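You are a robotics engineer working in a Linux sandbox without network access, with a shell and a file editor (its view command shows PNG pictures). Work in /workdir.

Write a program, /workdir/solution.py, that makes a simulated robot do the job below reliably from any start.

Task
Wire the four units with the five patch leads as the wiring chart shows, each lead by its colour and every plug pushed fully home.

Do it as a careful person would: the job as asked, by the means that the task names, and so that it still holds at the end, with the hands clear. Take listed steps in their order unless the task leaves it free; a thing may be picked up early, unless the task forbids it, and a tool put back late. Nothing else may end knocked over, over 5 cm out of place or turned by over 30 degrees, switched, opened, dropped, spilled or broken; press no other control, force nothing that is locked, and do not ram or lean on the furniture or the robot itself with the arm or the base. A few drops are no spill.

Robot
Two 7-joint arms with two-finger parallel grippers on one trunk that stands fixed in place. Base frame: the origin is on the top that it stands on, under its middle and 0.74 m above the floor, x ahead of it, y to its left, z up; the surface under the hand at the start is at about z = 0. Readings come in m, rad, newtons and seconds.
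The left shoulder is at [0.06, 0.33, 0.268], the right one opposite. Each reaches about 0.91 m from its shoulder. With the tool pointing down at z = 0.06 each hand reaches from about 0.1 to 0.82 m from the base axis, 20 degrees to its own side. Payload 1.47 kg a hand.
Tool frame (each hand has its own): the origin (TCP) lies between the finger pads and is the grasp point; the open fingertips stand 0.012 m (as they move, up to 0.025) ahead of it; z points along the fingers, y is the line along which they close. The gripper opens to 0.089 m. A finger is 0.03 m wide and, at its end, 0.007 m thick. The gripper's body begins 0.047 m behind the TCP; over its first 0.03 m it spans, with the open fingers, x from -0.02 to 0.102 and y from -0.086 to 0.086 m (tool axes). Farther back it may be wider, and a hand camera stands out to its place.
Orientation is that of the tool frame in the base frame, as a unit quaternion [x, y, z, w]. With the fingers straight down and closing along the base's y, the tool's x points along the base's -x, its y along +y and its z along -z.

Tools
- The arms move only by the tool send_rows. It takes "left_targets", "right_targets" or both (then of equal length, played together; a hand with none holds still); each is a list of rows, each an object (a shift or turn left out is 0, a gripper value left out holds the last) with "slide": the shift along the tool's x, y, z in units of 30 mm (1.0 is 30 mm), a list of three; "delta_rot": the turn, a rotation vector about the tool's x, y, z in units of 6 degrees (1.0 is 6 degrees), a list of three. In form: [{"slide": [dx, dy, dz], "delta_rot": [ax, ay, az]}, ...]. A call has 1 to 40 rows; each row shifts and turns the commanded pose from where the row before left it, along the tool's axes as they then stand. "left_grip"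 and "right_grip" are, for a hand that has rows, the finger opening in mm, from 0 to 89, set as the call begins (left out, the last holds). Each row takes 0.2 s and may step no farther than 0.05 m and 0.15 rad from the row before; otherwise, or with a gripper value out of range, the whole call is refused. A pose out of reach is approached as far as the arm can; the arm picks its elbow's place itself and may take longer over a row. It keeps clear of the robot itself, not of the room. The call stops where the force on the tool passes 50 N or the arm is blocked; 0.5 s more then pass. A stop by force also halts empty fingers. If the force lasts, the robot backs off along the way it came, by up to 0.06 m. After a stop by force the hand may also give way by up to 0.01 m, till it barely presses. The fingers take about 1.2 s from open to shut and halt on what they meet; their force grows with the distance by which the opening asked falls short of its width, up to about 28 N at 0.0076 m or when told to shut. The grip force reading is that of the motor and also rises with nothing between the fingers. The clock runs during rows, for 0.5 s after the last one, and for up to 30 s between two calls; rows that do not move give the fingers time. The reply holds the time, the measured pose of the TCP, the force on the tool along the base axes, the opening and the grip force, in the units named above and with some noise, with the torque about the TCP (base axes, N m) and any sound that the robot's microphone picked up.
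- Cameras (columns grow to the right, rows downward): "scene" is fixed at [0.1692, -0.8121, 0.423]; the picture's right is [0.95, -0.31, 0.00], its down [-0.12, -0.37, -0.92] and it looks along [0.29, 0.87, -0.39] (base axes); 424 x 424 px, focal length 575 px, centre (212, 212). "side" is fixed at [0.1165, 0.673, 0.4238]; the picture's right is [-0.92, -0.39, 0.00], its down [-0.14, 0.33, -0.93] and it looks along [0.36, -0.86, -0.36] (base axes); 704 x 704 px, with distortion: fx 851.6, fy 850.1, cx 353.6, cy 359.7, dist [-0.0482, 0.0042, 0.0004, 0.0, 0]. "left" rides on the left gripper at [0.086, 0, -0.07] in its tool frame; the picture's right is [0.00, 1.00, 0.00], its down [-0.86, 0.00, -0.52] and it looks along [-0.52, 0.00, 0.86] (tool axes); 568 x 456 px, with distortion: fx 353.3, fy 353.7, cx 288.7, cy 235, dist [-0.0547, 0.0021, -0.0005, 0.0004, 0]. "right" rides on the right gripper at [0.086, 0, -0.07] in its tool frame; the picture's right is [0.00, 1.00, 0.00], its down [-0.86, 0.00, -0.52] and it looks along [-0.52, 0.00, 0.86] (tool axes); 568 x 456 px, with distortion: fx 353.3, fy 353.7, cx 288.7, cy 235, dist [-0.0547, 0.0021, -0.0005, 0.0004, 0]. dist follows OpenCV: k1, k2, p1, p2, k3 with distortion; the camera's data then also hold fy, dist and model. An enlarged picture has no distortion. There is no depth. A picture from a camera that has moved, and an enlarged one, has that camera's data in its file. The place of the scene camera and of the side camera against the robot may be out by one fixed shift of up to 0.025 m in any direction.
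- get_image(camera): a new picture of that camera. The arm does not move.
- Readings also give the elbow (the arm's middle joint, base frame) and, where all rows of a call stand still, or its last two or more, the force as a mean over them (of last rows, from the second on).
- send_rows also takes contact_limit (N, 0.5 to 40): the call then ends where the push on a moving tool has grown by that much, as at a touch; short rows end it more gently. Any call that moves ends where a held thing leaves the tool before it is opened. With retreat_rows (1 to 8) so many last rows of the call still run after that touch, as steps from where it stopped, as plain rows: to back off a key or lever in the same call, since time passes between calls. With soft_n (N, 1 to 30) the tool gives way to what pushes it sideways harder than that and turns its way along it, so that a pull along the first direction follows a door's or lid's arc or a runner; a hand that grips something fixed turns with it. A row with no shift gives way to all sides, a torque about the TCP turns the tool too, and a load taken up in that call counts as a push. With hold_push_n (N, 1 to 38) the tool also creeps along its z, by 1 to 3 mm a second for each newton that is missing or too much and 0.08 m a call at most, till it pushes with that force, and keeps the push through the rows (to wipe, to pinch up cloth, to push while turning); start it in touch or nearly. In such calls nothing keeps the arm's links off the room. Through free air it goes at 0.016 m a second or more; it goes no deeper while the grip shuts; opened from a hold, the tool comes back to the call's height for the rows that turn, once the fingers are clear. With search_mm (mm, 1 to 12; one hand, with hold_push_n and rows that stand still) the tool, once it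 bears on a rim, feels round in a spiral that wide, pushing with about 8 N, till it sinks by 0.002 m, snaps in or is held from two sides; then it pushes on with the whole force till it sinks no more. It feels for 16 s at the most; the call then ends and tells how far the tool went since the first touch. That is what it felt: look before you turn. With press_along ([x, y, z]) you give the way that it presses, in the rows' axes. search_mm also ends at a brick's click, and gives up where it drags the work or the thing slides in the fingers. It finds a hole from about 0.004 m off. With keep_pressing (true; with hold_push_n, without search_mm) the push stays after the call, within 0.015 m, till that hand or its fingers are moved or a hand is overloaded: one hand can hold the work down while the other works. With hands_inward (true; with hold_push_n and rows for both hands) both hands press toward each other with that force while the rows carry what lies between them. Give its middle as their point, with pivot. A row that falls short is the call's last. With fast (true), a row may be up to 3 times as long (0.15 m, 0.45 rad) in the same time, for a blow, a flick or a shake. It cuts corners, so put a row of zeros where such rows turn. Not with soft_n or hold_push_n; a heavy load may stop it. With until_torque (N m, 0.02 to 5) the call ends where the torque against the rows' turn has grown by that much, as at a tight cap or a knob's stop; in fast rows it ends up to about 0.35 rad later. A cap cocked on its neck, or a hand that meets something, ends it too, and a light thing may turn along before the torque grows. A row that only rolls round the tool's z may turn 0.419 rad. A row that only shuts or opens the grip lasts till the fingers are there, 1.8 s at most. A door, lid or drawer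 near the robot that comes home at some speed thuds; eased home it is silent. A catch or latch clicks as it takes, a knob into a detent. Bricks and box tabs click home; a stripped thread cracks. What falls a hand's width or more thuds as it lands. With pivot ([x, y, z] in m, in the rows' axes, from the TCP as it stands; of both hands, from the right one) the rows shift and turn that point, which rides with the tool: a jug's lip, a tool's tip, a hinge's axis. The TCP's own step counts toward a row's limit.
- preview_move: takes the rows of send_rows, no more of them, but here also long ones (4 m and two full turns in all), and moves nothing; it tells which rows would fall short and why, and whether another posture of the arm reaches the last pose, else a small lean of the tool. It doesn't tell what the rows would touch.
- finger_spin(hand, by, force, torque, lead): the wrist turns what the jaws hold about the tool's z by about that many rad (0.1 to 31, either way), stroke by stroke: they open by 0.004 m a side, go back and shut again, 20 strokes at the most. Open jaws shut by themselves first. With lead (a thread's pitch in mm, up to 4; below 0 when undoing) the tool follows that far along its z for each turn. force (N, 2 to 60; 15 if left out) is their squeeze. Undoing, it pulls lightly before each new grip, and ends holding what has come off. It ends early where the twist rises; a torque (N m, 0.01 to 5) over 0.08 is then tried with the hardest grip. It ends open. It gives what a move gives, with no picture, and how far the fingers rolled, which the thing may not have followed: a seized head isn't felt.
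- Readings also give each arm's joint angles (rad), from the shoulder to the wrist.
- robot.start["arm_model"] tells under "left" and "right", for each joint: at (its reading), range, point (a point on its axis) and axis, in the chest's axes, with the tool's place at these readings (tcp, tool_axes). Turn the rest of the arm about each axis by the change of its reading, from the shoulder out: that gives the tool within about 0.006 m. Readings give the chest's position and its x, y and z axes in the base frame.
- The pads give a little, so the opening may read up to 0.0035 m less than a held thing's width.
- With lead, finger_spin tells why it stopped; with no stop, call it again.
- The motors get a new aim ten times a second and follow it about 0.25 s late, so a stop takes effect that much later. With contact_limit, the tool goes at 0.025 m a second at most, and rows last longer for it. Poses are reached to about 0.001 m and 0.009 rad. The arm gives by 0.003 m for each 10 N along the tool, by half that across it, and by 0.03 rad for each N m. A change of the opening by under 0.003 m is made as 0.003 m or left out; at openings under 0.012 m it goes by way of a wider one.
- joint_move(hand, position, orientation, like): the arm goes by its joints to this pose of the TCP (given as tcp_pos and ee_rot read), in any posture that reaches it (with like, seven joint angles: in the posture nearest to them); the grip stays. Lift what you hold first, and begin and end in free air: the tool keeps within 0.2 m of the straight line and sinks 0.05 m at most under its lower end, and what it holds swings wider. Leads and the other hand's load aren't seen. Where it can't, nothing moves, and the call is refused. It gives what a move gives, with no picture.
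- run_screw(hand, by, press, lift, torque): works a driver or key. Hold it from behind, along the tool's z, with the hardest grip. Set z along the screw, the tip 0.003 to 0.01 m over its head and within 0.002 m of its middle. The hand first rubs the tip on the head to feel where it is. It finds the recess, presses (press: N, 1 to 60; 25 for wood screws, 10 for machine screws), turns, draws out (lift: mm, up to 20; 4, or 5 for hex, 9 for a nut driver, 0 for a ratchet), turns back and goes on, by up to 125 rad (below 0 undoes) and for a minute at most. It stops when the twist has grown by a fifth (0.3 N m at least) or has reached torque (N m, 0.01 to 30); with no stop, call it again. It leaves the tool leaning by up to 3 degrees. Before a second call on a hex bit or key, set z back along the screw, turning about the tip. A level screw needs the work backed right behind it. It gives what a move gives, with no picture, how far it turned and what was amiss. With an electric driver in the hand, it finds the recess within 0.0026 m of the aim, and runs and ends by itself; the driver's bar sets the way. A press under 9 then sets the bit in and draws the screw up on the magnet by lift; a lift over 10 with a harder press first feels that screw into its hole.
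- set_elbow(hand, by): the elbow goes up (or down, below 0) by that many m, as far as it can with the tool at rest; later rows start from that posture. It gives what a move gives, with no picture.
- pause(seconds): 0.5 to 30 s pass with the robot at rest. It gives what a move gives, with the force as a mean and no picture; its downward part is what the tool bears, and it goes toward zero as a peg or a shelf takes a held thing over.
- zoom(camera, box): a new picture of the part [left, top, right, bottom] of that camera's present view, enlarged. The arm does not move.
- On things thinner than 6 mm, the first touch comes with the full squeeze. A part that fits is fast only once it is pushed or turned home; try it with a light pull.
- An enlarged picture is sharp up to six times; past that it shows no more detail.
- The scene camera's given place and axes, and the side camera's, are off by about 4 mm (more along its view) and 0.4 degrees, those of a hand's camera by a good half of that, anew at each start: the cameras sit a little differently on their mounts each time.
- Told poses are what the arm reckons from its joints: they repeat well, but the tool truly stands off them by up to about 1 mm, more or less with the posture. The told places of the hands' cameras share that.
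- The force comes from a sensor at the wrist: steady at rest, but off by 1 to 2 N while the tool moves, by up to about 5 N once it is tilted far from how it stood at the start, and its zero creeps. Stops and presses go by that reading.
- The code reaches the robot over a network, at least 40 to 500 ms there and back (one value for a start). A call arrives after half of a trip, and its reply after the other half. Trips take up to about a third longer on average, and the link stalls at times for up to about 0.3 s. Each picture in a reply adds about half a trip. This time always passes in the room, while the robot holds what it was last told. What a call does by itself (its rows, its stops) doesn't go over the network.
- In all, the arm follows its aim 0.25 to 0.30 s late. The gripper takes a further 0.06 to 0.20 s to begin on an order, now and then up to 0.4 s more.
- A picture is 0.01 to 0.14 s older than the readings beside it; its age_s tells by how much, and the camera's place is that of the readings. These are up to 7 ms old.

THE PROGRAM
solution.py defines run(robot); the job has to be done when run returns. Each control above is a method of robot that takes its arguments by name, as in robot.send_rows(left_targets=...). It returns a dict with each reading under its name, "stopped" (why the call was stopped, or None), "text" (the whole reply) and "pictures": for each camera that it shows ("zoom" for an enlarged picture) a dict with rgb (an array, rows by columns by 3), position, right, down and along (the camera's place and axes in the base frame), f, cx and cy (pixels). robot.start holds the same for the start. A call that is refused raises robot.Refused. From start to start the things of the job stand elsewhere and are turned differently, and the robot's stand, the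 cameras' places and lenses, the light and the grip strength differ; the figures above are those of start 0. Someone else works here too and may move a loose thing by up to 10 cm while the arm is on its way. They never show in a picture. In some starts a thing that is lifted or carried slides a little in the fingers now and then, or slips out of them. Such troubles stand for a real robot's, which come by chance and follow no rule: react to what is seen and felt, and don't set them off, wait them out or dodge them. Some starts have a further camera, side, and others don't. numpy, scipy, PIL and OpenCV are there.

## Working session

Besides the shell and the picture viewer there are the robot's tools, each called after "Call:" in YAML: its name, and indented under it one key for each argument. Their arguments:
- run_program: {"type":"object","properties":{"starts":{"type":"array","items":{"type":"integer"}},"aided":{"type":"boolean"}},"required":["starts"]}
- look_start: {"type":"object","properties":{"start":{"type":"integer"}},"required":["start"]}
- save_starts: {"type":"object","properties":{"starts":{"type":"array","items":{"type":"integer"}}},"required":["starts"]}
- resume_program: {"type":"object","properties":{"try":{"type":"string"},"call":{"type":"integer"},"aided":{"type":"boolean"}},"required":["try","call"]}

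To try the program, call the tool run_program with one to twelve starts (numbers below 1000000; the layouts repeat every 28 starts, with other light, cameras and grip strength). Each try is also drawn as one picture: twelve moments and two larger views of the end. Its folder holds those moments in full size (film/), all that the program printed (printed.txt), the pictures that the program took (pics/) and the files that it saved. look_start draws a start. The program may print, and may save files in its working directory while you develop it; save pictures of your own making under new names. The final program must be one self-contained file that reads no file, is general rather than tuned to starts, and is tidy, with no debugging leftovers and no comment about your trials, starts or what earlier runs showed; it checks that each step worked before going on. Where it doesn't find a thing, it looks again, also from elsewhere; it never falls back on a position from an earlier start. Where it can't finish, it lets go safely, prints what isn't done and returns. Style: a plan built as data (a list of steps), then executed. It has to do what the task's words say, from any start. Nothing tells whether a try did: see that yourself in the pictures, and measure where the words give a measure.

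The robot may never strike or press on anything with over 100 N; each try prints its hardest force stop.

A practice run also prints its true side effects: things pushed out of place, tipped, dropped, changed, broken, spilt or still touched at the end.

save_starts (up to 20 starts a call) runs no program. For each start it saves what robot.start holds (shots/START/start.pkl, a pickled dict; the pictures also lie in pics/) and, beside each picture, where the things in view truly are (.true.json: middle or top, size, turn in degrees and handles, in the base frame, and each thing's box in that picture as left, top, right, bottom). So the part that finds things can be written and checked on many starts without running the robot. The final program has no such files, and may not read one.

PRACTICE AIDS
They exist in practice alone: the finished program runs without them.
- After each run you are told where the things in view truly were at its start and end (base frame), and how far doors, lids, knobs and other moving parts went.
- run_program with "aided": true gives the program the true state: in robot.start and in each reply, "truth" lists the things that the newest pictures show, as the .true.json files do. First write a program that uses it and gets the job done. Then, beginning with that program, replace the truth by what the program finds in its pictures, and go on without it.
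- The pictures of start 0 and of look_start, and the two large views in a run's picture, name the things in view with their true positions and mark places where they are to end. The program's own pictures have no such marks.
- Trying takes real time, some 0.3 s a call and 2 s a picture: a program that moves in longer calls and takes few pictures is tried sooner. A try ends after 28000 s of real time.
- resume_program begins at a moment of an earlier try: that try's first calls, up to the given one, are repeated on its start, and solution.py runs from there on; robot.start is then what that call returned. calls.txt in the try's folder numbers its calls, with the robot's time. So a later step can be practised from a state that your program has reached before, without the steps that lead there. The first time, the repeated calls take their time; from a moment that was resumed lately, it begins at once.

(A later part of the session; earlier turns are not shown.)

```bash
cd /workdir && sed -n 1,400p src/40_job.py
```

```text
# ---------------------------------------------------------------- the job

HOVER_HEIGHT = 0.085
CARRY_HEIGHT = 0.11
STAND_OFF = 9 * MM
CLEAR_HEIGHT = 0.22
LOOP_MARGIN = 15 * MM

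# Rounds of looks over the bench: the height, how far before the units, and how far to the left of their middle.
SURVEYS = ((0.22, (0.10, 0.25), (-0.22, 0.02, 0.26)),
           (0.20, (0.16,), (0.28, 0.10, -0.08, -0.26)),
           (0.14, (0.05, 0.24), (-0.30, -0.15, 0, 0.15, 0.30)))


@dataclass
class Step:
    """The name of one of Job's steps, and the hand, colour or socket that it is for."""
    action: str
    subject: object = None
    allowed: int = 3
    vital: bool = False
    tries: int = 0
    troubles: int = 0
    freeings: int = 0
    failed: Counter = field(default_factory=Counter)
    shunned: list = field(default_factory=list)


def steps_for_plug(colour):
    return [Step("clear_place", colour, allowed=4), Step("plug_in", colour, allowed=10)]


class Job:
    """What is known of the bench, and the steps that work on it. A step returns the steps that it needs next.
    seated tells for each filled socket which hand saw its plug at home, and at what depth."""

    def __init__(self, robot):
        self.arms = Arms(robot)
        self.rack = None
        self.wiring = ()
        self.order = ()
        self.seated = {}
        self.loose = {colour: [] for colour in COLOURS}
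        self.views = []
        self.gripped = 0.0

    def sockets(self, colour):
        return [socket for socket, wanted in enumerate(self.wiring) if wanted == colour]

    def empty(self, colour):
        return [socket for socket in self.sockets(colour) if socket not in self.seated]

    def far_apart(self, colour, other):
        """Whether two leads, once plugged in, would be too short to stay hooked round each other."""
        ours, theirs = (self.rack.sockets[self.sockets(each), 1] for each in (colour, other))
        return max(ours.min() - theirs.max(), theirs.min() - ours.max()) > 0.4 * CORD_LENGTH

    def best_hand(self, *poses):
        """The hand that stands over all these poses most easily, or None; the working hand is favoured."""
        strains = {hand: max(strain(hand, pose.p, pose.yaw) for pose in poses) for hand in SIDE}
        able = [hand for hand in SIDE if strains[hand] <= 1]
        return min(able, key=lambda hand: strains[hand] - 0.12 * (hand == self.arms.hand), default=None)

    def nearest_hand(self, place):
        if abs(place[1]) > 0.12:
            return "left" if place[1] > 0 else "right"
        return self.best_hand(level_pose(place, 0)) or self.arms.hand

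    # ------------------------------------------------------------ looking

    def look(self, with_seated=False):
        """A view without the units and, unless asked for, without the seated plugs."""
        view = self.arms.look()
        view.hide(self.rack.solid())
        for socket in () if with_seated else self.seated:
            for shape in (BODY, BOOT):
                view.hide(self.rack.seat(socket).apply(shape * 1.2))
        return view

    def look_down(self, place, height=0.125, grip=OPENING, with_seated=False):
        """Look down on a place from as near to it as the arm and the chart allow."""
        shoulder = SHOULDER[self.arms.hand] * [1, 1, 0]
        way = np.array([min(place[0] + 0.03, self.rack.sockets[:, 0].min() + 0.02), place[1], 0]) - shoulder
        tcp = shoulder + unit(way) * np.clip(np.linalg.norm(way), REACH[0] + 0.02, REACH[1] - 0.045) + height * UP
        self.arms.fly(tool_pose(tcp, tilt=-15 * DEG), grip=grip)
        return self.look(with_seated)

    def look_closely(self, place):
        """Two views of a place, from its left and from its right."""
        asides = (0.06, -0.06) if self.arms.pose.p[1] > place[1] else (-0.06, 0.06)
        return [self.look_down(place + [0, aside, 0]) for aside in asides]

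    def find_seated(self, socket):
        """The plug that sits in this socket, home or not; or None."""
        seat = self.rack.seat(socket)
        for aside in (0, 0.06, -0.06):
            view = self.look_down(seat.p + [0, aside, 0], with_seated=True)
            fits = [fit_plug([view], self.wiring[socket], seat.nudged([-out, 0, 0, 0, 0, 0]), SEATED)
                    for out in (0, 5 * MM, 10 * MM)]
            plug, agreement = max(fits, key=lambda fit: fit[1] - 20 * apart(fit[0].p, seat.p))
            print('  socket', socket, ((seat.inverse() @ plug).p * 1000).round(1), [round(f[1], 2) for f in fits])  #DBG
            if agreement > 0.45:
                return plug
        return None

    def note_plugs(self, views):
        """Update the loose plugs from these views; those that lie outside them are kept."""
        self.views = views
        for colour, known in self.loose.items():
            if not self.empty(colour):
                known.clear()
                continue
            found = find_plugs(views, colour, self.rack)
            bare = [view.only(colour) for view in views]
            unseen = [plug for plug in known if share(bare, plug.apply(ON_BODY), COLOURS.index(colour), 1) > 0.6
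                      and has_tail(bare, colour, plug, 1) and all(apart(plug.p, other.p) > 0.012 for other in found)]
            self.loose[colour] = (found + unseen)[:len(self.empty(colour))]
        print('loose', ' '.join(c[0] + ''.join(f'({p.p[0] * 1000:.0f} {p.p[1] * 1000:.0f} {p.p[2] * 1000:.0f} {p.yaw / DEG:.0f})' for p in ps) for c, ps in self.loose.items() if ps))  #DBG

    def survey(self, colours, rounds):
        """Look over the whole bench, and again from elsewhere while plugs of these colours are missing."""
        middle = self.rack.sockets.mean(0)
        for height, backs, asides in rounds:
            views = []
            for aside, back in itertools.product(asides, backs):
                place = middle + [-back, aside, 0]
                self.arms.use(self.nearest_hand(place))
                views.append(self.look_down(place, height, 0.089))
            self.note_plugs(views)
            if all(len(self.loose[colour]) == len(self.empty(colour)) for colour in colours):
                return

    def scout(self, colour, shunned):
        """Look closely at the plug to move next, and at the other one if that then seems the better.
        Returns the plug and its socket, or None."""
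        places, views, searched = [], [], False
        while len(places) < 4:
            if len(self.loose[colour]) < len(self.empty(colour)) and not searched:
                self.survey([colour], SURVEYS[1:])
                places, views, searched = [], [], True
            if not self.loose[colour]:
                return None
            plug, socket = self.choose(colour, shunned)
            if any(apart(plug.p, place) < 0.045 for place in places):
                return plug, socket
            self.arms.use(self.best_hand(plug, self.rack.seat(socket)) or self.nearest_hand(plug.p))
            places.append(plug.p)
            views += self.look_closely(plug.p)
            self.note_plugs(views)
        return None

    # ------------------------------------------------------------ choosing

    def cover(self, colour, places):
        """How far these places lie inside the loop that this lead makes once it is plugged in."""
        path = cord_path(*map(self.rack.seat, self.sockets(colour)))
        inward = 0.03 * heading(self.rack.yaw)
        return within(np.vstack([path[0] + inward, path, path[-1] + inward]), places)

    def covered(self, colour, other):
        """The loose plugs of the one lead that the other's loop would come down on."""
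        return [plug for plug in self.loose[colour]
                if self.cover(other, [plug.p])[0] > -LOOP_MARGIN or self.beneath(plug, self.sockets(other))]

    def lead_order(self):
        """The order that takes the leads from the top down, and needs the least setting aside."""
        spots = self.rack.bench()
        free = {colour: self.cover(colour, spots) < -2 * LOOP_MARGIN for colour in COLOURS}
        pairs = list(itertools.permutations(COLOURS, 2))
        covered = {pair: self.covered(*pair) for pair in pairs}
        over = {pair: any(lies_over(view, *pair) for view in self.views) for pair in pairs}
        lanes = {colour: np.mean([plug.p[1] for plug in known] or [np.inf]) for colour, known in self.loose.items()}

        def cost(order):
            total = 0
            for first, later in itertools.combinations(order, 2):
                goal = self.rack.sockets[self.sockets(first), 1].mean()
                total += 2 * over[later, first] + 0.5 * (min(goal, lanes[first]) < lanes[later] < max(goal, lanes[first]))
            for index, colour in enumerate(order):
                for plug in {plug for other in order[:index] for plug in covered[colour, other]}:
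                    moment = min(k for k in range(index) if plug in covered[colour, order[k]])
                    total += 1 + 2 * any(over[other, colour] for other in order[moment:] if other != colour)
                    total += 8 * apart(spots[np.all([free[other] for other in order[:index]], axis=0)], plug.p).min()
            return total

        order = min(itertools.permutations(COLOURS), key=cost)
        print('order', ' '.join(order), f'{cost(order):.1f}', 'over', [a[0] + b[0] for a, b in pairs if over[a, b]])  #DBG
        return order

    def spot_costs(self, colour, held, spots, views):
        """What speaks against laying the held plug of this colour on each of these spots."""
        around = grid(np.linspace(-0.03, 0.03, 16), np.linspace(-0.034, 0.034, 18), [0])
        taken = [label for label in range(PLAIN) if label != COLOURS.index(colour)]
        cost = 3 * share(views, spots[:, None] + around, taken, unseen=0.1)
        cost += [10 * (strain(self.arms.hand, spot + [held.p[0], 0, 0]) > 1) for spot in spots]
        for other in self.order[:self.order.index(colour)]:
            weight = 1 if self.empty(other) else 0.15
            cost += weight * np.clip(40 * (self.cover(other, spots) + 2 * LOOP_MARGIN), 0, 2)
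        for other, known in self.loose.items():
            for plug in known:
                cost += apart(spots, plug.p) < 0.045
                if other == colour:
                    leg = plug.apply(grid(np.arange(-0.14, 0, 0.01), [0], [0]))
                    cost += 0.3 * (apart(spots[:, None], leg).min(1) < 0.025) + (apart(spots, plug.p) > CORD_LENGTH)
        return cost

    def spot_aside(self, colour, held, plug):
        """Where to lay a plug that is in the way: near by, on its own side of the lead's other plug,
        and so that its cord keeps off the leads that go first and their loops."""
        spots = self.rack.bench()
        spots = spots[apart(spots, plug.p) < 0.25]
        cost = self.spot_costs(colour, held, spots, self.views) + 2 * apart(spots, plug.p)
        for other in self.loose[colour]:
            cost += 0.5 * ((spots - other.p)[:, 1] * np.sign(plug.p[1] - other.p[1]) < 0.01)
        bend = plug.apply([-CORD_LENGTH / 2, 0, 0])
        cords = spots[:, None] + np.linspace(0, 0.8, 60)[:, None] * (bend - spots)[:, None]
        for other in self.order[:self.order.index(colour)]:
            if self.empty(other):
                cost += 0.3 * (share(self.views, cords, COLOURS.index(other)) > 0)
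                cost += [0.2 * (self.cover(other, cord[::10]).max() > -5 * MM) for cord in cords]
        print('  aside', (spots[cost.argmin()] * 1000).round(), f'{cost.min():.2f}')  #DBG
        return spots[cost.argmin()]

    def too_far(self, colour, plug, socket):
        """Whether taking this plug to that socket would drag the lead's other plug along."""
        return any(apart(other.p, self.rack.seat(socket).p) > CORD_LENGTH + 0.015
                   for other in self.loose[colour] if other is not plug)

    def choose(self, colour, shunned):
        """The plug to move next and its socket. It should not cross the other plug, or the cord would twist;
        but one that still lies where it could not be taken yields to the other."""
        plugs, sockets = sorted(self.loose[colour], key=lambda plug: -plug.p[1]), self.empty(colour)
        if len(plugs) == 1:
            return plugs[0], max(sockets, key=lambda socket: apart(self.rack.sockets[socket], plugs[0].p))
        margins = (self.rack.sockets[sockets[0], 1] - plugs[1].p[1], plugs[0].p[1] - self.rack.sockets[sockets[1], 1])
        plug, socket, _ = max(zip(plugs, sockets, margins), key=lambda move: (
            -sum(apart(move[0].p, place) < 0.015 for place in shunned),
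            move[2] > 0.03 and not self.too_far(colour, *move[:2]), move[2]))
        return plug, socket

    def ensnared(self, colour):
        """Whether a loose plug lies in the loop of a seated lead that it must not be hooked round."""
        return any(enclosed(self.views, plug.p, other) for plug in self.loose[colour] for other in COLOURS
                   if not self.empty(other) and self.far_apart(colour, other))

    def best_grasp(self, colour, plug, failed, limit, to_plug_in):
        """The grasp with the least hazard, shunning manners that have failed; None if that is over the limit.
        A plug that is only to be laid elsewhere must not be taken back over a cord that crosses its own."""
        plugs = [(name, each) for name, known in self.loose.items() for each in known]
        cords, labels = cords_near(self.views, plug.level(), plugs)
        own, others = cords[labels == COLOURS.index(colour)], cords[labels != COLOURS.index(colour)]
        units = self.rack.solid(200)
        solids = ([each.apply(PLUG_MARKS) for _, each in plugs if apart(each.p, plug.p) > 8 * MM],
                  [self.rack.seat(socket).apply(SEATED_MARKS) for socket in self.seated] + [units[units[:, 2] > 0]])
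        loose, fixed = (plug.level().inverse().apply(np.vstack([np.empty((0, 3)), *points])) for points in solids)
        fixed = fixed[apart(fixed, 0) < 0.14]
        costs = {}
        for grasp in possible_grasps(own, others, plug.p[2]):
            costs[grasp] = hazard(grasp, own, others, loose, fixed) + 0.7 * failed[grasp.manner]
            if not (to_plug_in and grasp.whole):
                costs[grasp] += 0.7 + 0.6 * grasp.barred
            if grasp.by_cord and strain(self.arms.hand, plug.apply([-grasp.setback, 0, 0]), plug.yaw) > 1:
                costs[grasp] = np.inf
        best = min(costs, key=costs.get)
        print('  grasp', [round(x * 1000, 1) for x in (best.setback, best.opening, best.tip)], 'entry', [round(x * 1000) for x in map(float, best.entry)], 'sweep' * best.sweep + 'barred' * int(best.barred) + f' cord {best.aside * 1000:.0f}' * int(best.by_cord), f'{costs[best]:.2f} plain {list(costs.values())[0]:.2f}')  #DBG
        return best if costs[best] < limit else None

    def beneath(self, plug, sockets):
        """Those of these sockets whose plug, once seated, keeps the fingers from this loose one."""
        return [socket for socket in sockets if apart(self.rack.seat(socket).apply(SEATED_MARKS), plug.p).min() < 0.023]

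    def ways_to_free(self, step, plug=None):
        """What to do before another try at a plug that cannot be taken: draw its lead back or,
        where that has not helped, pull out the seated plug that stands over it."""
        step.failed.clear()
        step.freeings += 1
        step.shunned += [plug.p] if plug else []
        if plug and step.freeings > 2 and (over := self.beneath(plug, self.seated)):
            return [Step("unplug", over[0], allowed=2), step]
        return [Step("draw_back", step.subject, allowed=1), step]

    def way_to_draw(self, colour, spot, view):
        """The hand and the shift that draw a lead from this spot: far back, and rather toward its sockets."""
        inward = np.sign(self.rack.sockets[self.sockets(colour), 1].mean() - spot[1])
        fixed = [COLOURS.index(self.wiring[socket]) for socket in self.seated if self.wiring[socket] != colour]
        shifts = [length * way for length in (0.11, 0.07) for way in heading(np.arange(90, 271, 15) * DEG)]
        for shift in sorted(shifts, key=lambda each: each[0] - 0.2 * inward * each[1] - np.linalg.norm(each)):
            hand = self.best_hand(*(level_pose(spot + part * shift, 0) for part in (0, 0.5, 1)))
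            crossed = share([view], spot + np.linspace(0, 0.6, 40)[:, None] * shift, fixed) > 0
            if hand and not crossed and (spot + shift)[0] > 0.11:
                return hand, shift
        raise Trouble(f"there is no free way to draw the {colour} lead")

    # ------------------------------------------------------------ handling

    def hover(self, colour, plug):
        """Go above a plug and look at it once more. Returns its pose."""
        self.arms.fly(tool_pose(plug.p, plug.yaw).at_height(HOVER_HEIGHT), grip=OPENING)
        view = self.look()
        self.views.append(view)
        again, agreement = fit_plug([view.only(colour)], colour, plug, LYING * [1, 1, 0.1, 0.1, 0.1, 0.5])
        print('take', colour, (plug.p * 1000).round(1), f'{plug.yaw / DEG:.0f} pitch {plug.R[2, 0] / DEG:.0f} again', ((plug.inverse() @ again).p * 1000).round(1), f'{agreement:.2f}')  #DBG
        if apart(again.p, plug.p) > 4 * MM or (agreement < 0.35 and share(
                [view.only(colour)], plug.apply(ON_BODY), COLOURS.index(colour), 1) < 0.8):
            raise Trouble(f"the {colour} plug is no longer where it was seen")
        if again.p[2] < BODY_HALF[2] + 2 * MM and abs(again.R[2, 0]) < 6 * DEG:
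            return level_pose(view.back_project(view.project(again.p), BODY_HALF[2])[0], again.yaw)
        return again

    def take(self, colour, plug, grasp):
        """Close the fingers on a plug's body or on its cord. Returns the plug's pose in the tool frame."""
        arms = self.arms
        plug = plug.level() if grasp.by_cord else plug
        entry, place, down = (tool_at(plug, tips) for tips, _ in grasp.stations)
        gently = dict(stride=5 * MM, rest=1, contact_limit=5)
        stopped = arms.move(entry.at_height(arms.pose.p[2]), entry, place, grip=grasp.stations[0][1], **gently)
        if grasp.sweep and not stopped:
            arms.grip(grasp.opening)
            stopped = arms.move(down, **gently)
        if stopped:
            raise Trouble(f"the fingers meet something at the {colour} plug")
        before = arms.force
        width = self.gripped = arms.grip(0)
        print('  shut', round(arms.width * 1000, 1), (arms.force - before).round(1))  #DBG
        if not grasp.holds(width):
            arms.grip(OPENING)
            raise Trouble(f"the fingers shut to {width / MM:.1f} mm at the {colour} plug")
        held = arms.pose.inverse() @ plug.at_height(max(plug.p[2], width / 2))
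        return Pose(held.p * [1, 0, 1], TOOL_ON_PLUG @ turn("y", arms.pose.tilt - np.arcsin(plug.R[2, 0])))

    def take_seated(self, socket, plug):
        """Close the fingers on a plug in a socket. Returns its pose in the tool frame, and the force in free air."""
        self.arms.use(self.nearest_hand(plug.p))
        self.arms.fly(tool_pose(plug.p, plug.yaw).at_height(SAFE_HEIGHT), grip=OPENING)
        zero = self.arms.force
        held = self.take(self.wiring[socket], plug, Grasp())
        self.ease(zero)
        return held, zero

    def carry(self, *way):
        """Move what is held, gently, and stop if its cord catches."""
        stopped = self.arms.move(*way, stride=0.02, rest=2, contact_limit=5)
        if self.arms.width < 0.6 * self.gripped:
            raise Trouble("the plug slipped out of the fingers")
        if stopped:
            raise Trouble("the lead caught on something")

    def lift(self, grasp):
        """The way up from the table. It begins backward, which slackens the plug's cord and draws the plug from
        under others; but not toward a cord that crosses there, and in a seated loop toward the loop's open end."""
        here, inward = self.arms.pose, heading(self.rack.yaw)
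        start = here.shifted(-max(20 * MM, 0.7 * grasp.setback) * (not grasp.barred) * heading(here.yaw))
        if grasp.setback < 15 * MM and any(enclosed(self.views, here.p * [1, 1, 0], other)
                                           for other in COLOURS if not self.empty(other)):
            start = here.shifted(-(self.rack.depth(here.p) + 0.08) * inward)
        up = start.at_height(CARRY_HEIGHT)
        return (here.shifted(6 * MM * UP), start.shifted(12 * MM * UP), up,
                up.shifted(-max(0, self.rack.depth(up.p) + 0.04) * inward))

    def lay_down(self, colour, held, near):
        """Lay the held plug on a free spot near this place. It comes from behind, or its cord would push it on."""
        arms = self.arms
        self.carry(arms.pose.at_height(CARRY_HEIGHT), tool_pose(near).at_height(CARRY_HEIGHT))
        spots = self.rack.bench()
        spots = spots[np.argsort(apart(spots, near))[:50]]
        cost = self.spot_costs(colour, held, spots, [self.look()]) + 4 * apart(spots, near)
        spot = level_pose(spots[cost.argmin()], 0)
        print('lay down at', (spot.p * 1000).round(), f'{cost.min():.3f}')  #DBG
        goal = tool_at(spot, [held.p[0], 0, -BODY_HALF[2]])
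        behind = goal.shifted([-0.03 * (strain(arms.hand, goal.p - [0.03, 0, 0]) <= 1), 0, 0.03])
        self.carry(behind.at_height(CARRY_HEIGHT - 0.01))
        arms.move(behind, goal.shifted(0.01 * UP), goal, stride=5 * MM, contact_limit=3)
        arms.grip(WIDE)
        self.loose[colour].append(spot)

    def resting_place(self, colour, plug, socket, grasp):
        """Where this plug must be laid down on its way to that socket, or None if it can go straight there."""
        seat = self.rack.seat(socket)
        face = self.rack.sockets[:, 0].mean()
        if self.too_far(colour, plug, socket):
            other = self.rack.sockets[sum(self.sockets(colour)) - socket, 1]
            return np.array([face - 0.23, other + 0.07 * np.sign(seat.p[1] - other), 0])
        if strain(self.arms.hand, seat.p, seat.yaw) > 1:
            return np.array([face - 0.23, np.clip(seat.p[1], -0.08, 0.08), 0])
        if not grasp.whole:
            return plug.p - max(0.05, grasp.setback) * (not grasp.barred) * heading(plug.yaw)
        return None

    # ------------------------------------------------------------ plugging in

    def before_socket(self, socket, held):
        """Where the tool stands when the plug that it holds points at this socket from a little way off."""
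        seat = self.rack.seat(socket)
        tool = tool_pose(seat.p, seat.yaw)
        return tool.shifted(-tool.R @ held.p - (PIN_LENGTH + STAND_OFF) * seat.R[:, 0])

    def withdraw(self, colour, socket, held):
        """Pull the held plug straight back from its socket, and lay it down."""
```

```bash
cd /workdir && sed -n 401,900p src/40_job.py
```

```text
        arms, inward = self.arms, heading(self.rack.yaw)
        arms.slide(-max(0, (arms.pose.p - self.before_socket(socket, held).p) @ inward + 5 * MM) * inward)
        if arms.width > 2 * MM:
            self.lay_down(colour, held, self.rack.seat(socket).p - 0.11 * inward)

    def aim(self, colour, socket, held):
        """From one look at the held plug and its socket: the plug's pose in the tool frame, and its seat."""
        view = self.arms.look_between_fingers()
        held = view.tool.inverse() @ measure_held(view, colour, view.tool @ held, self.arms.width > NARROW)
        ring, score = best_ring(view, self.rack.sockets[socket], 5 * MM)
        seat = self.rack.seat(socket)
        print('aim', (held.p * 1000).round(1), 'pitch', round(held.R[2, 0] / DEG, 1), 'ring', ((ring - self.rack.sockets[socket]) * 1000).round(1), round(score, 2))  #DBG
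        if score > 0.08:
            seat = seat.shifted(ring - self.rack.sockets[socket])
        return held, seat

    def ease(self, wanted):
        """Give way, or lean, till the force on the hand is about the one wanted."""
        for _ in range(4):
            load = self.arms.force - wanted
            if np.linalg.norm(load) < 3:
                return
            self.arms.slide(load * 0.3 * MM, rest=1)

    def push_home(self, colour, home, zero):
        """Push the held plug, whose pin is in the hole, till it snaps in and its body meets the unit.
        home is where the tool should then stand, and zero the force that it felt in free air."""
        arms = self.arms
        inward = heading(self.rack.yaw)
        snaps = arms.heard["snap"]
        for push in (21, 26, 31):
            gap = (home.p - arms.pose.p) @ inward
            if arms.heard["snap"] == snaps and gap > -MM:
                arms.slide((gap + push * 0.6 * MM) * inward, stride=1.5 * MM,
                           contact_limit=max(2.0, push + (arms.force - zero) @ inward))
                print('  pushed', push, 'left', round((home.p - arms.pose.p) @ inward * 1000, 1), (arms.force - zero).round(1), arms.reply.get('heard'), (arms.reply['stopped'] or '')[:18])  #DBG
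        for lean in (11, 1):
            self.ease(zero - lean * inward)
            print('  leant', lean, 'left', round((home.p - arms.pose.p) @ inward * 1000, 1), (arms.force - zero).round(1), arms.reply.get('heard'))  #DBG
        if arms.heard["snap"] == snaps and (home.p - arms.pose.p) @ inward > 2.5 * MM:
            raise Trouble(f"the {colour} plug does not go home")

    def insert(self, colour, socket, held):
        """Bring the held plug's pin into the socket and push it home."""
        arms = self.arms
        held, seat = self.aim(colour, socket, held)
        home = seat @ held.inverse()
        fronts = home.apply(grid([-FINGER_HALF], [0], (SHUT_TIP, -5 * MM)))
        if abs(home.tilt) > 12 * DEG or self.rack.depth(fronts).max() > -0.5 * MM:
            raise Trouble(f"the {colour} plug has shifted too far in the fingers")
        inward = seat.R[:, 0]
        self.carry(home.shifted(-(PIN_LENGTH + 4 * MM) * inward))
        zero = arms.force
        arms.move(home.shifted(-(PIN_LENGTH - 5.5 * MM) * inward), stride=1.5 * MM, contact_limit=7)
        depth = PIN_LENGTH - (home.p - arms.pose.p) @ inward
        print('  entered', round(depth * 1000, 1), ((arms.pose.p - home.p) * 1000).round(1), (arms.force - zero).round(1), (arms.reply['stopped'] or '')[:18])  #DBG
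        if depth < 3 * MM:
            arms.follow([], rest=3, hold_push_n=12, search_mm=5, press_along=(arms.pose.R.T @ inward).tolist())
            depth = PIN_LENGTH - (home.p - arms.pose.p) @ inward
            print('  searched', round(depth * 1000, 1), ((arms.pose.p - home.p) * 1000).round(1), (arms.force - zero).round(1), arms.reply['stopped'], arms.reply.get('heard'))  #DBG
            self.ease(zero)
        if depth < 3 * MM:
            raise Trouble(f"the {colour} plug's pin does not find the hole")
        self.push_home(colour, home, zero)

    def leave_seated(self, socket):
        """Let go of a plug that is home, see that it stays, and note how deep it seems from there."""
        self.seated[socket] = self.arms.hand, np.inf
        self.arms.grip(OPENING)
        plug = self.find_seated(socket)
        if plug is None:
            del self.seated[socket]
            raise Trouble(f"the {self.wiring[socket]} plug has not stayed in its socket")
        self.seated[socket] = self.arms.hand, self.rack.depth(plug.p)

    def give_way(self):
        """Slacken a cord that pulls at the hand."""
        pull = self.arms.force * [1, 1, 0]
        if np.linalg.norm(pull) > 1.8:
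            print('  give way', pull.round(1))  #DBG
            self.arms.slide(0.035 * unit(pull), stride=5 * MM, contact_limit=8)

    def let_go(self):
        """Set down whatever the working hand still holds, and lift the hand gently, clear of any cord."""
        arms = self.arms
        if arms.hand is None:
            return
        if arms.reading("finger_force") > 10 and arms.width > 2 * MM:
            self.give_way()
            arms.move(arms.pose.at_height(SHUT_TIP + LOW_TIP), stride=5 * MM, contact_limit=3)
            arms.grip(WIDE)
        for _ in range(5):
            self.give_way()
            if arms.pose.p[2] > CLEAR_HEIGHT - MM or not arms.move(arms.pose.at_height(CLEAR_HEIGHT), contact_limit=3):
                return

    # ------------------------------------------------------------ the steps

    def calibrate(self, step):
        self.arms.calibrate(step.subject)

    def find_units(self, step):
        views = []
        for x, shift in ((0.35, 0.0), (0.30, 0.05), (0.38, -0.05)):
            for hand, ys in (("left", (0.19, 0.07)), ("right", (-0.30, -0.19, -0.07))):
                self.arms.use(hand)
                for y in ys:
                    self.arms.fly(tool_pose([x, y + shift, 0.13], tilt=22 * DEG), grip=0.089)
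                    views.append(self.arms.look())
            self.rack = find_rack(views, 2 * len(COLOURS)) or find_rack(views[-5:], 2 * len(COLOURS))
            if self.rack:
                print('mounts', {h: ((m - CAMERA_MOUNT) * 1000).round(1) for h, m in self.arms.mounts.items()})  #DBG
                print('rack', (self.rack.sockets[[0, -1], 0] * 1000).round(1), (self.rack.sockets[:, 1] * 1000).round(1))  #DBG
                return
        raise Trouble("the row of sockets is not found")

    def read_chart(self, step):
        middle = self.rack.sockets.mean(0)
        for hand, back, aside, tilt in (("right", 0.08, 0, 50), ("right", 0.13, -0.03, 55), ("left", 0.11, 0.05, 55)):
            self.arms.use(hand)
            self.arms.fly(tool_pose([middle[0] - back, middle[1] + aside, 0.25], tilt=tilt * DEG), grip=0.089)
            self.wiring = chart_colours(self.arms.look())
            if self.wiring:
                return
        raise Trouble("the chart cannot be read")

    def find_leads(self, step):
        """Find the loose plugs, and plan a step for each."""
        self.survey(COLOURS, SURVEYS)
        self.order = self.lead_order()
        return [step for colour in self.order for _ in self.sockets(colour) for step in steps_for_plug(colour)]

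    def clear_place(self, step):
        """Look where this lead's loop will lie, and have other leads' plugs there set aside."""
        colour = step.subject
        if not self.empty(colour) or not any(self.empty(other) for other in COLOURS if other != colour):
            return []
        middle = self.rack.sockets[self.sockets(colour)].mean(0) - 0.12 * heading(self.rack.yaw)
        self.arms.use(self.nearest_hand(middle))
        self.note_plugs([self.look_down(middle + [0, aside, 0], 0.19, 0.089) for aside in (0.05, -0.05)])
        later = [other for other in self.order[self.order.index(colour) + 1:] if self.covered(other, colour)]
        return [Step("set_aside", (later[0], colour), allowed=2), step] if later else []

    def set_aside(self, step):
        """Move a plug of the one lead from where the other's loop will lie."""
        colour, other = step.subject
        for plug in self.covered(colour, other)[:1]:
            self.arms.use(self.best_hand(plug) or self.nearest_hand(plug.p))
            self.note_plugs([self.look_down(plug.p - [0.08, 0, 0], 0.22, 0.089), *self.look_closely(plug.p)])
            for plug in sorted(self.covered(colour, other), key=lambda each: apart(each.p, plug.p))[:1]:
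                pose = self.hover(colour, plug)
                grasp = self.best_grasp(colour, pose, step.failed, 1.6, to_plug_in=False)
                if grasp is None:
                    return [Step("draw_back", colour, allowed=1)]
                step.failed[grasp.manner] += 1
                held = self.take(colour, pose, grasp)
                self.loose[colour].remove(plug)
                self.carry(*self.lift(grasp))
                self.lay_down(colour, held, self.spot_aside(colour, held, plug))

    def plug_in(self, step):
        """Get one more plug of this colour home, or at least to a better place."""
        colour, arms = step.subject, self.arms
        if not self.empty(colour):
            return []
        move = self.scout(colour, step.shunned)
        if move is None or (step.freeings < 2 and self.ensnared(colour)):
            return self.ways_to_free(step)
        plug, socket = move
        seat = self.rack.seat(socket)
        hand = self.best_hand(plug, seat) or self.best_hand(plug)
        if hand is None or self.rack.depth(plug.p) > 0.02 or step.troubles >= 3:
            return self.ways_to_free(step, plug)
        arms.use(hand)
        pose = self.hover(colour, plug)
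        grasp = self.best_grasp(colour, pose, step.failed, 1.5 + 0.5 * step.freeings, to_plug_in=True)
        if grasp is None:
            return self.ways_to_free(step, plug)
        step.failed[grasp.manner] += 1
        held = self.take(colour, pose, grasp)
        resting_place = self.resting_place(colour, plug, socket, grasp)
        self.loose[colour].remove(plug)
        if resting_place is not None:
            self.carry(*self.lift(grasp))
            self.lay_down(colour, held, resting_place)
            step.failed.clear()
            return [step]
        ready = self.before_socket(socket, held)
        self.carry(*self.lift(grasp), ready.at_height(CARRY_HEIGHT), ready)
        step.failed.clear()
        try:
            self.insert(colour, socket, held)
        except Trouble:
            self.withdraw(colour, socket, held)
            raise
        self.leave_seated(socket)
        return []

    def draw_back(self, step):
        """Hook the shut fingers into the rearmost bend of a lead, and draw the lead out toward the free middle."""
        colour, arms = step.subject, self.arms
        near = np.mean([plug.p for plug in self.loose[colour]] or self.rack.sockets[self.sockets(colour)], axis=0)
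        arms.use(self.nearest_hand(near))
        view = self.look_down(near - [0.17, 0, 0], 0.2, 0.089)
        bend = rearmost_bend(view, colour, near)
        if bend is None:
            raise Trouble(f"the {colour} cord is not seen")
        spots = bend + grid(np.arange(22, 51, 4), np.arange(-12, 13, 4), [0]) * MM
        blade = grid(np.arange(-17, 18, 2), np.arange(-9, 10, 2), [0]) * MM
        spot = spots[np.argmin(share([view], spots[:, None] + blade, range(PLAIN), 1) + 0.3 * apart(spots, bend))]
        hand, shift = self.way_to_draw(colour, spot, view)
        print('draw', colour, (bend * 1000).round(), (spot * 1000).round(), (shift * 1000).round(), hand)  #DBG
        arms.use(hand)
        goal = tool_pose(spot)
        arms.fly(goal.at_height(SHUT_TIP + 0.03), grip=0)
        arms.move(goal.at_height(SHUT_TIP + 6 * MM), stride=5 * MM, contact_limit=4)
        arms.move(goal.at_height(SHUT_TIP - 4 * MM), stride=1.5 * MM, contact_limit=3)
        print('  touch', (arms.pose.p * 1000).round(1), arms.force)  #DBG
        if arms.pose.p[2] > SHUT_TIP + 2 * MM:
            raise Trouble(f"the fingers meet something in the bend of the {colour} cord")
        arms.slide(1.2 * MM * UP)
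        start = arms.pose
        arms.move(start.shifted(shift), stride=0.01, contact_limit=4)
        print('  drawn', ((arms.pose.p - start.p) * 1000).round(1), arms.force)  #DBG
        drawn = arms.pose.p - start.p
        arms.move(arms.pose.shifted(-8 * MM * unit(shift) + 3 * MM * UP), arms.pose.at_height(0.06), contact_limit=6)
        self.loose[colour] = [plug.shifted(0.8 * drawn) for plug in self.loose[colour]]

    def unplug(self, step):
        """Pull a seated plug out and lay it down; the check will have it plugged in again."""
        socket = step.subject
        if socket in self.seated:
            held, _ = self.take_seated(socket, self.rack.seat(socket))
            del self.seated[socket]
            self.withdraw(self.wiring[socket], socket, held)

    def press_home(self, step):
        """Push a plug that has crept out of its socket home again."""
        socket, plug = step.subject
        _, zero = self.take_seated(socket, plug)
        try:
            self.push_home(self.wiring[socket], self.arms.pose.shifted(self.rack.seat(socket).p - plug.p), zero)
        finally:
            self.arms.grip(OPENING)
        self.leave_seated(socket)

    def check(self, step):
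        """See that each plug is as deep as when it went home; plan what is amiss, and then another check."""
        sockets = range(len(self.wiring)) if step.subject is None else step.subject
        notes = [(socket, *self.seated.get(socket, (self.nearest_hand(self.rack.sockets[socket]), np.inf)))
                 for socket in sockets]
        steps = []
        for socket, hand, depth in sorted(notes, key=lambda note: note[1] != self.arms.hand):
            self.arms.use(hand)
            plug = self.find_seated(socket)
            print('  check', socket, hand, plug and round((self.rack.depth(plug.p) - depth) * 1000, 2))  #DBG
            if plug is None or self.rack.depth(plug.p) < depth - MM:
                self.seated.pop(socket, None)
                steps += [Step("press_home", (socket, plug))] if plug else steps_for_plug(self.wiring[socket])
        return steps + [step] if steps and step.tries < step.allowed else []

    def retire(self, step):
        self.let_go()
        self.arms.park()
```

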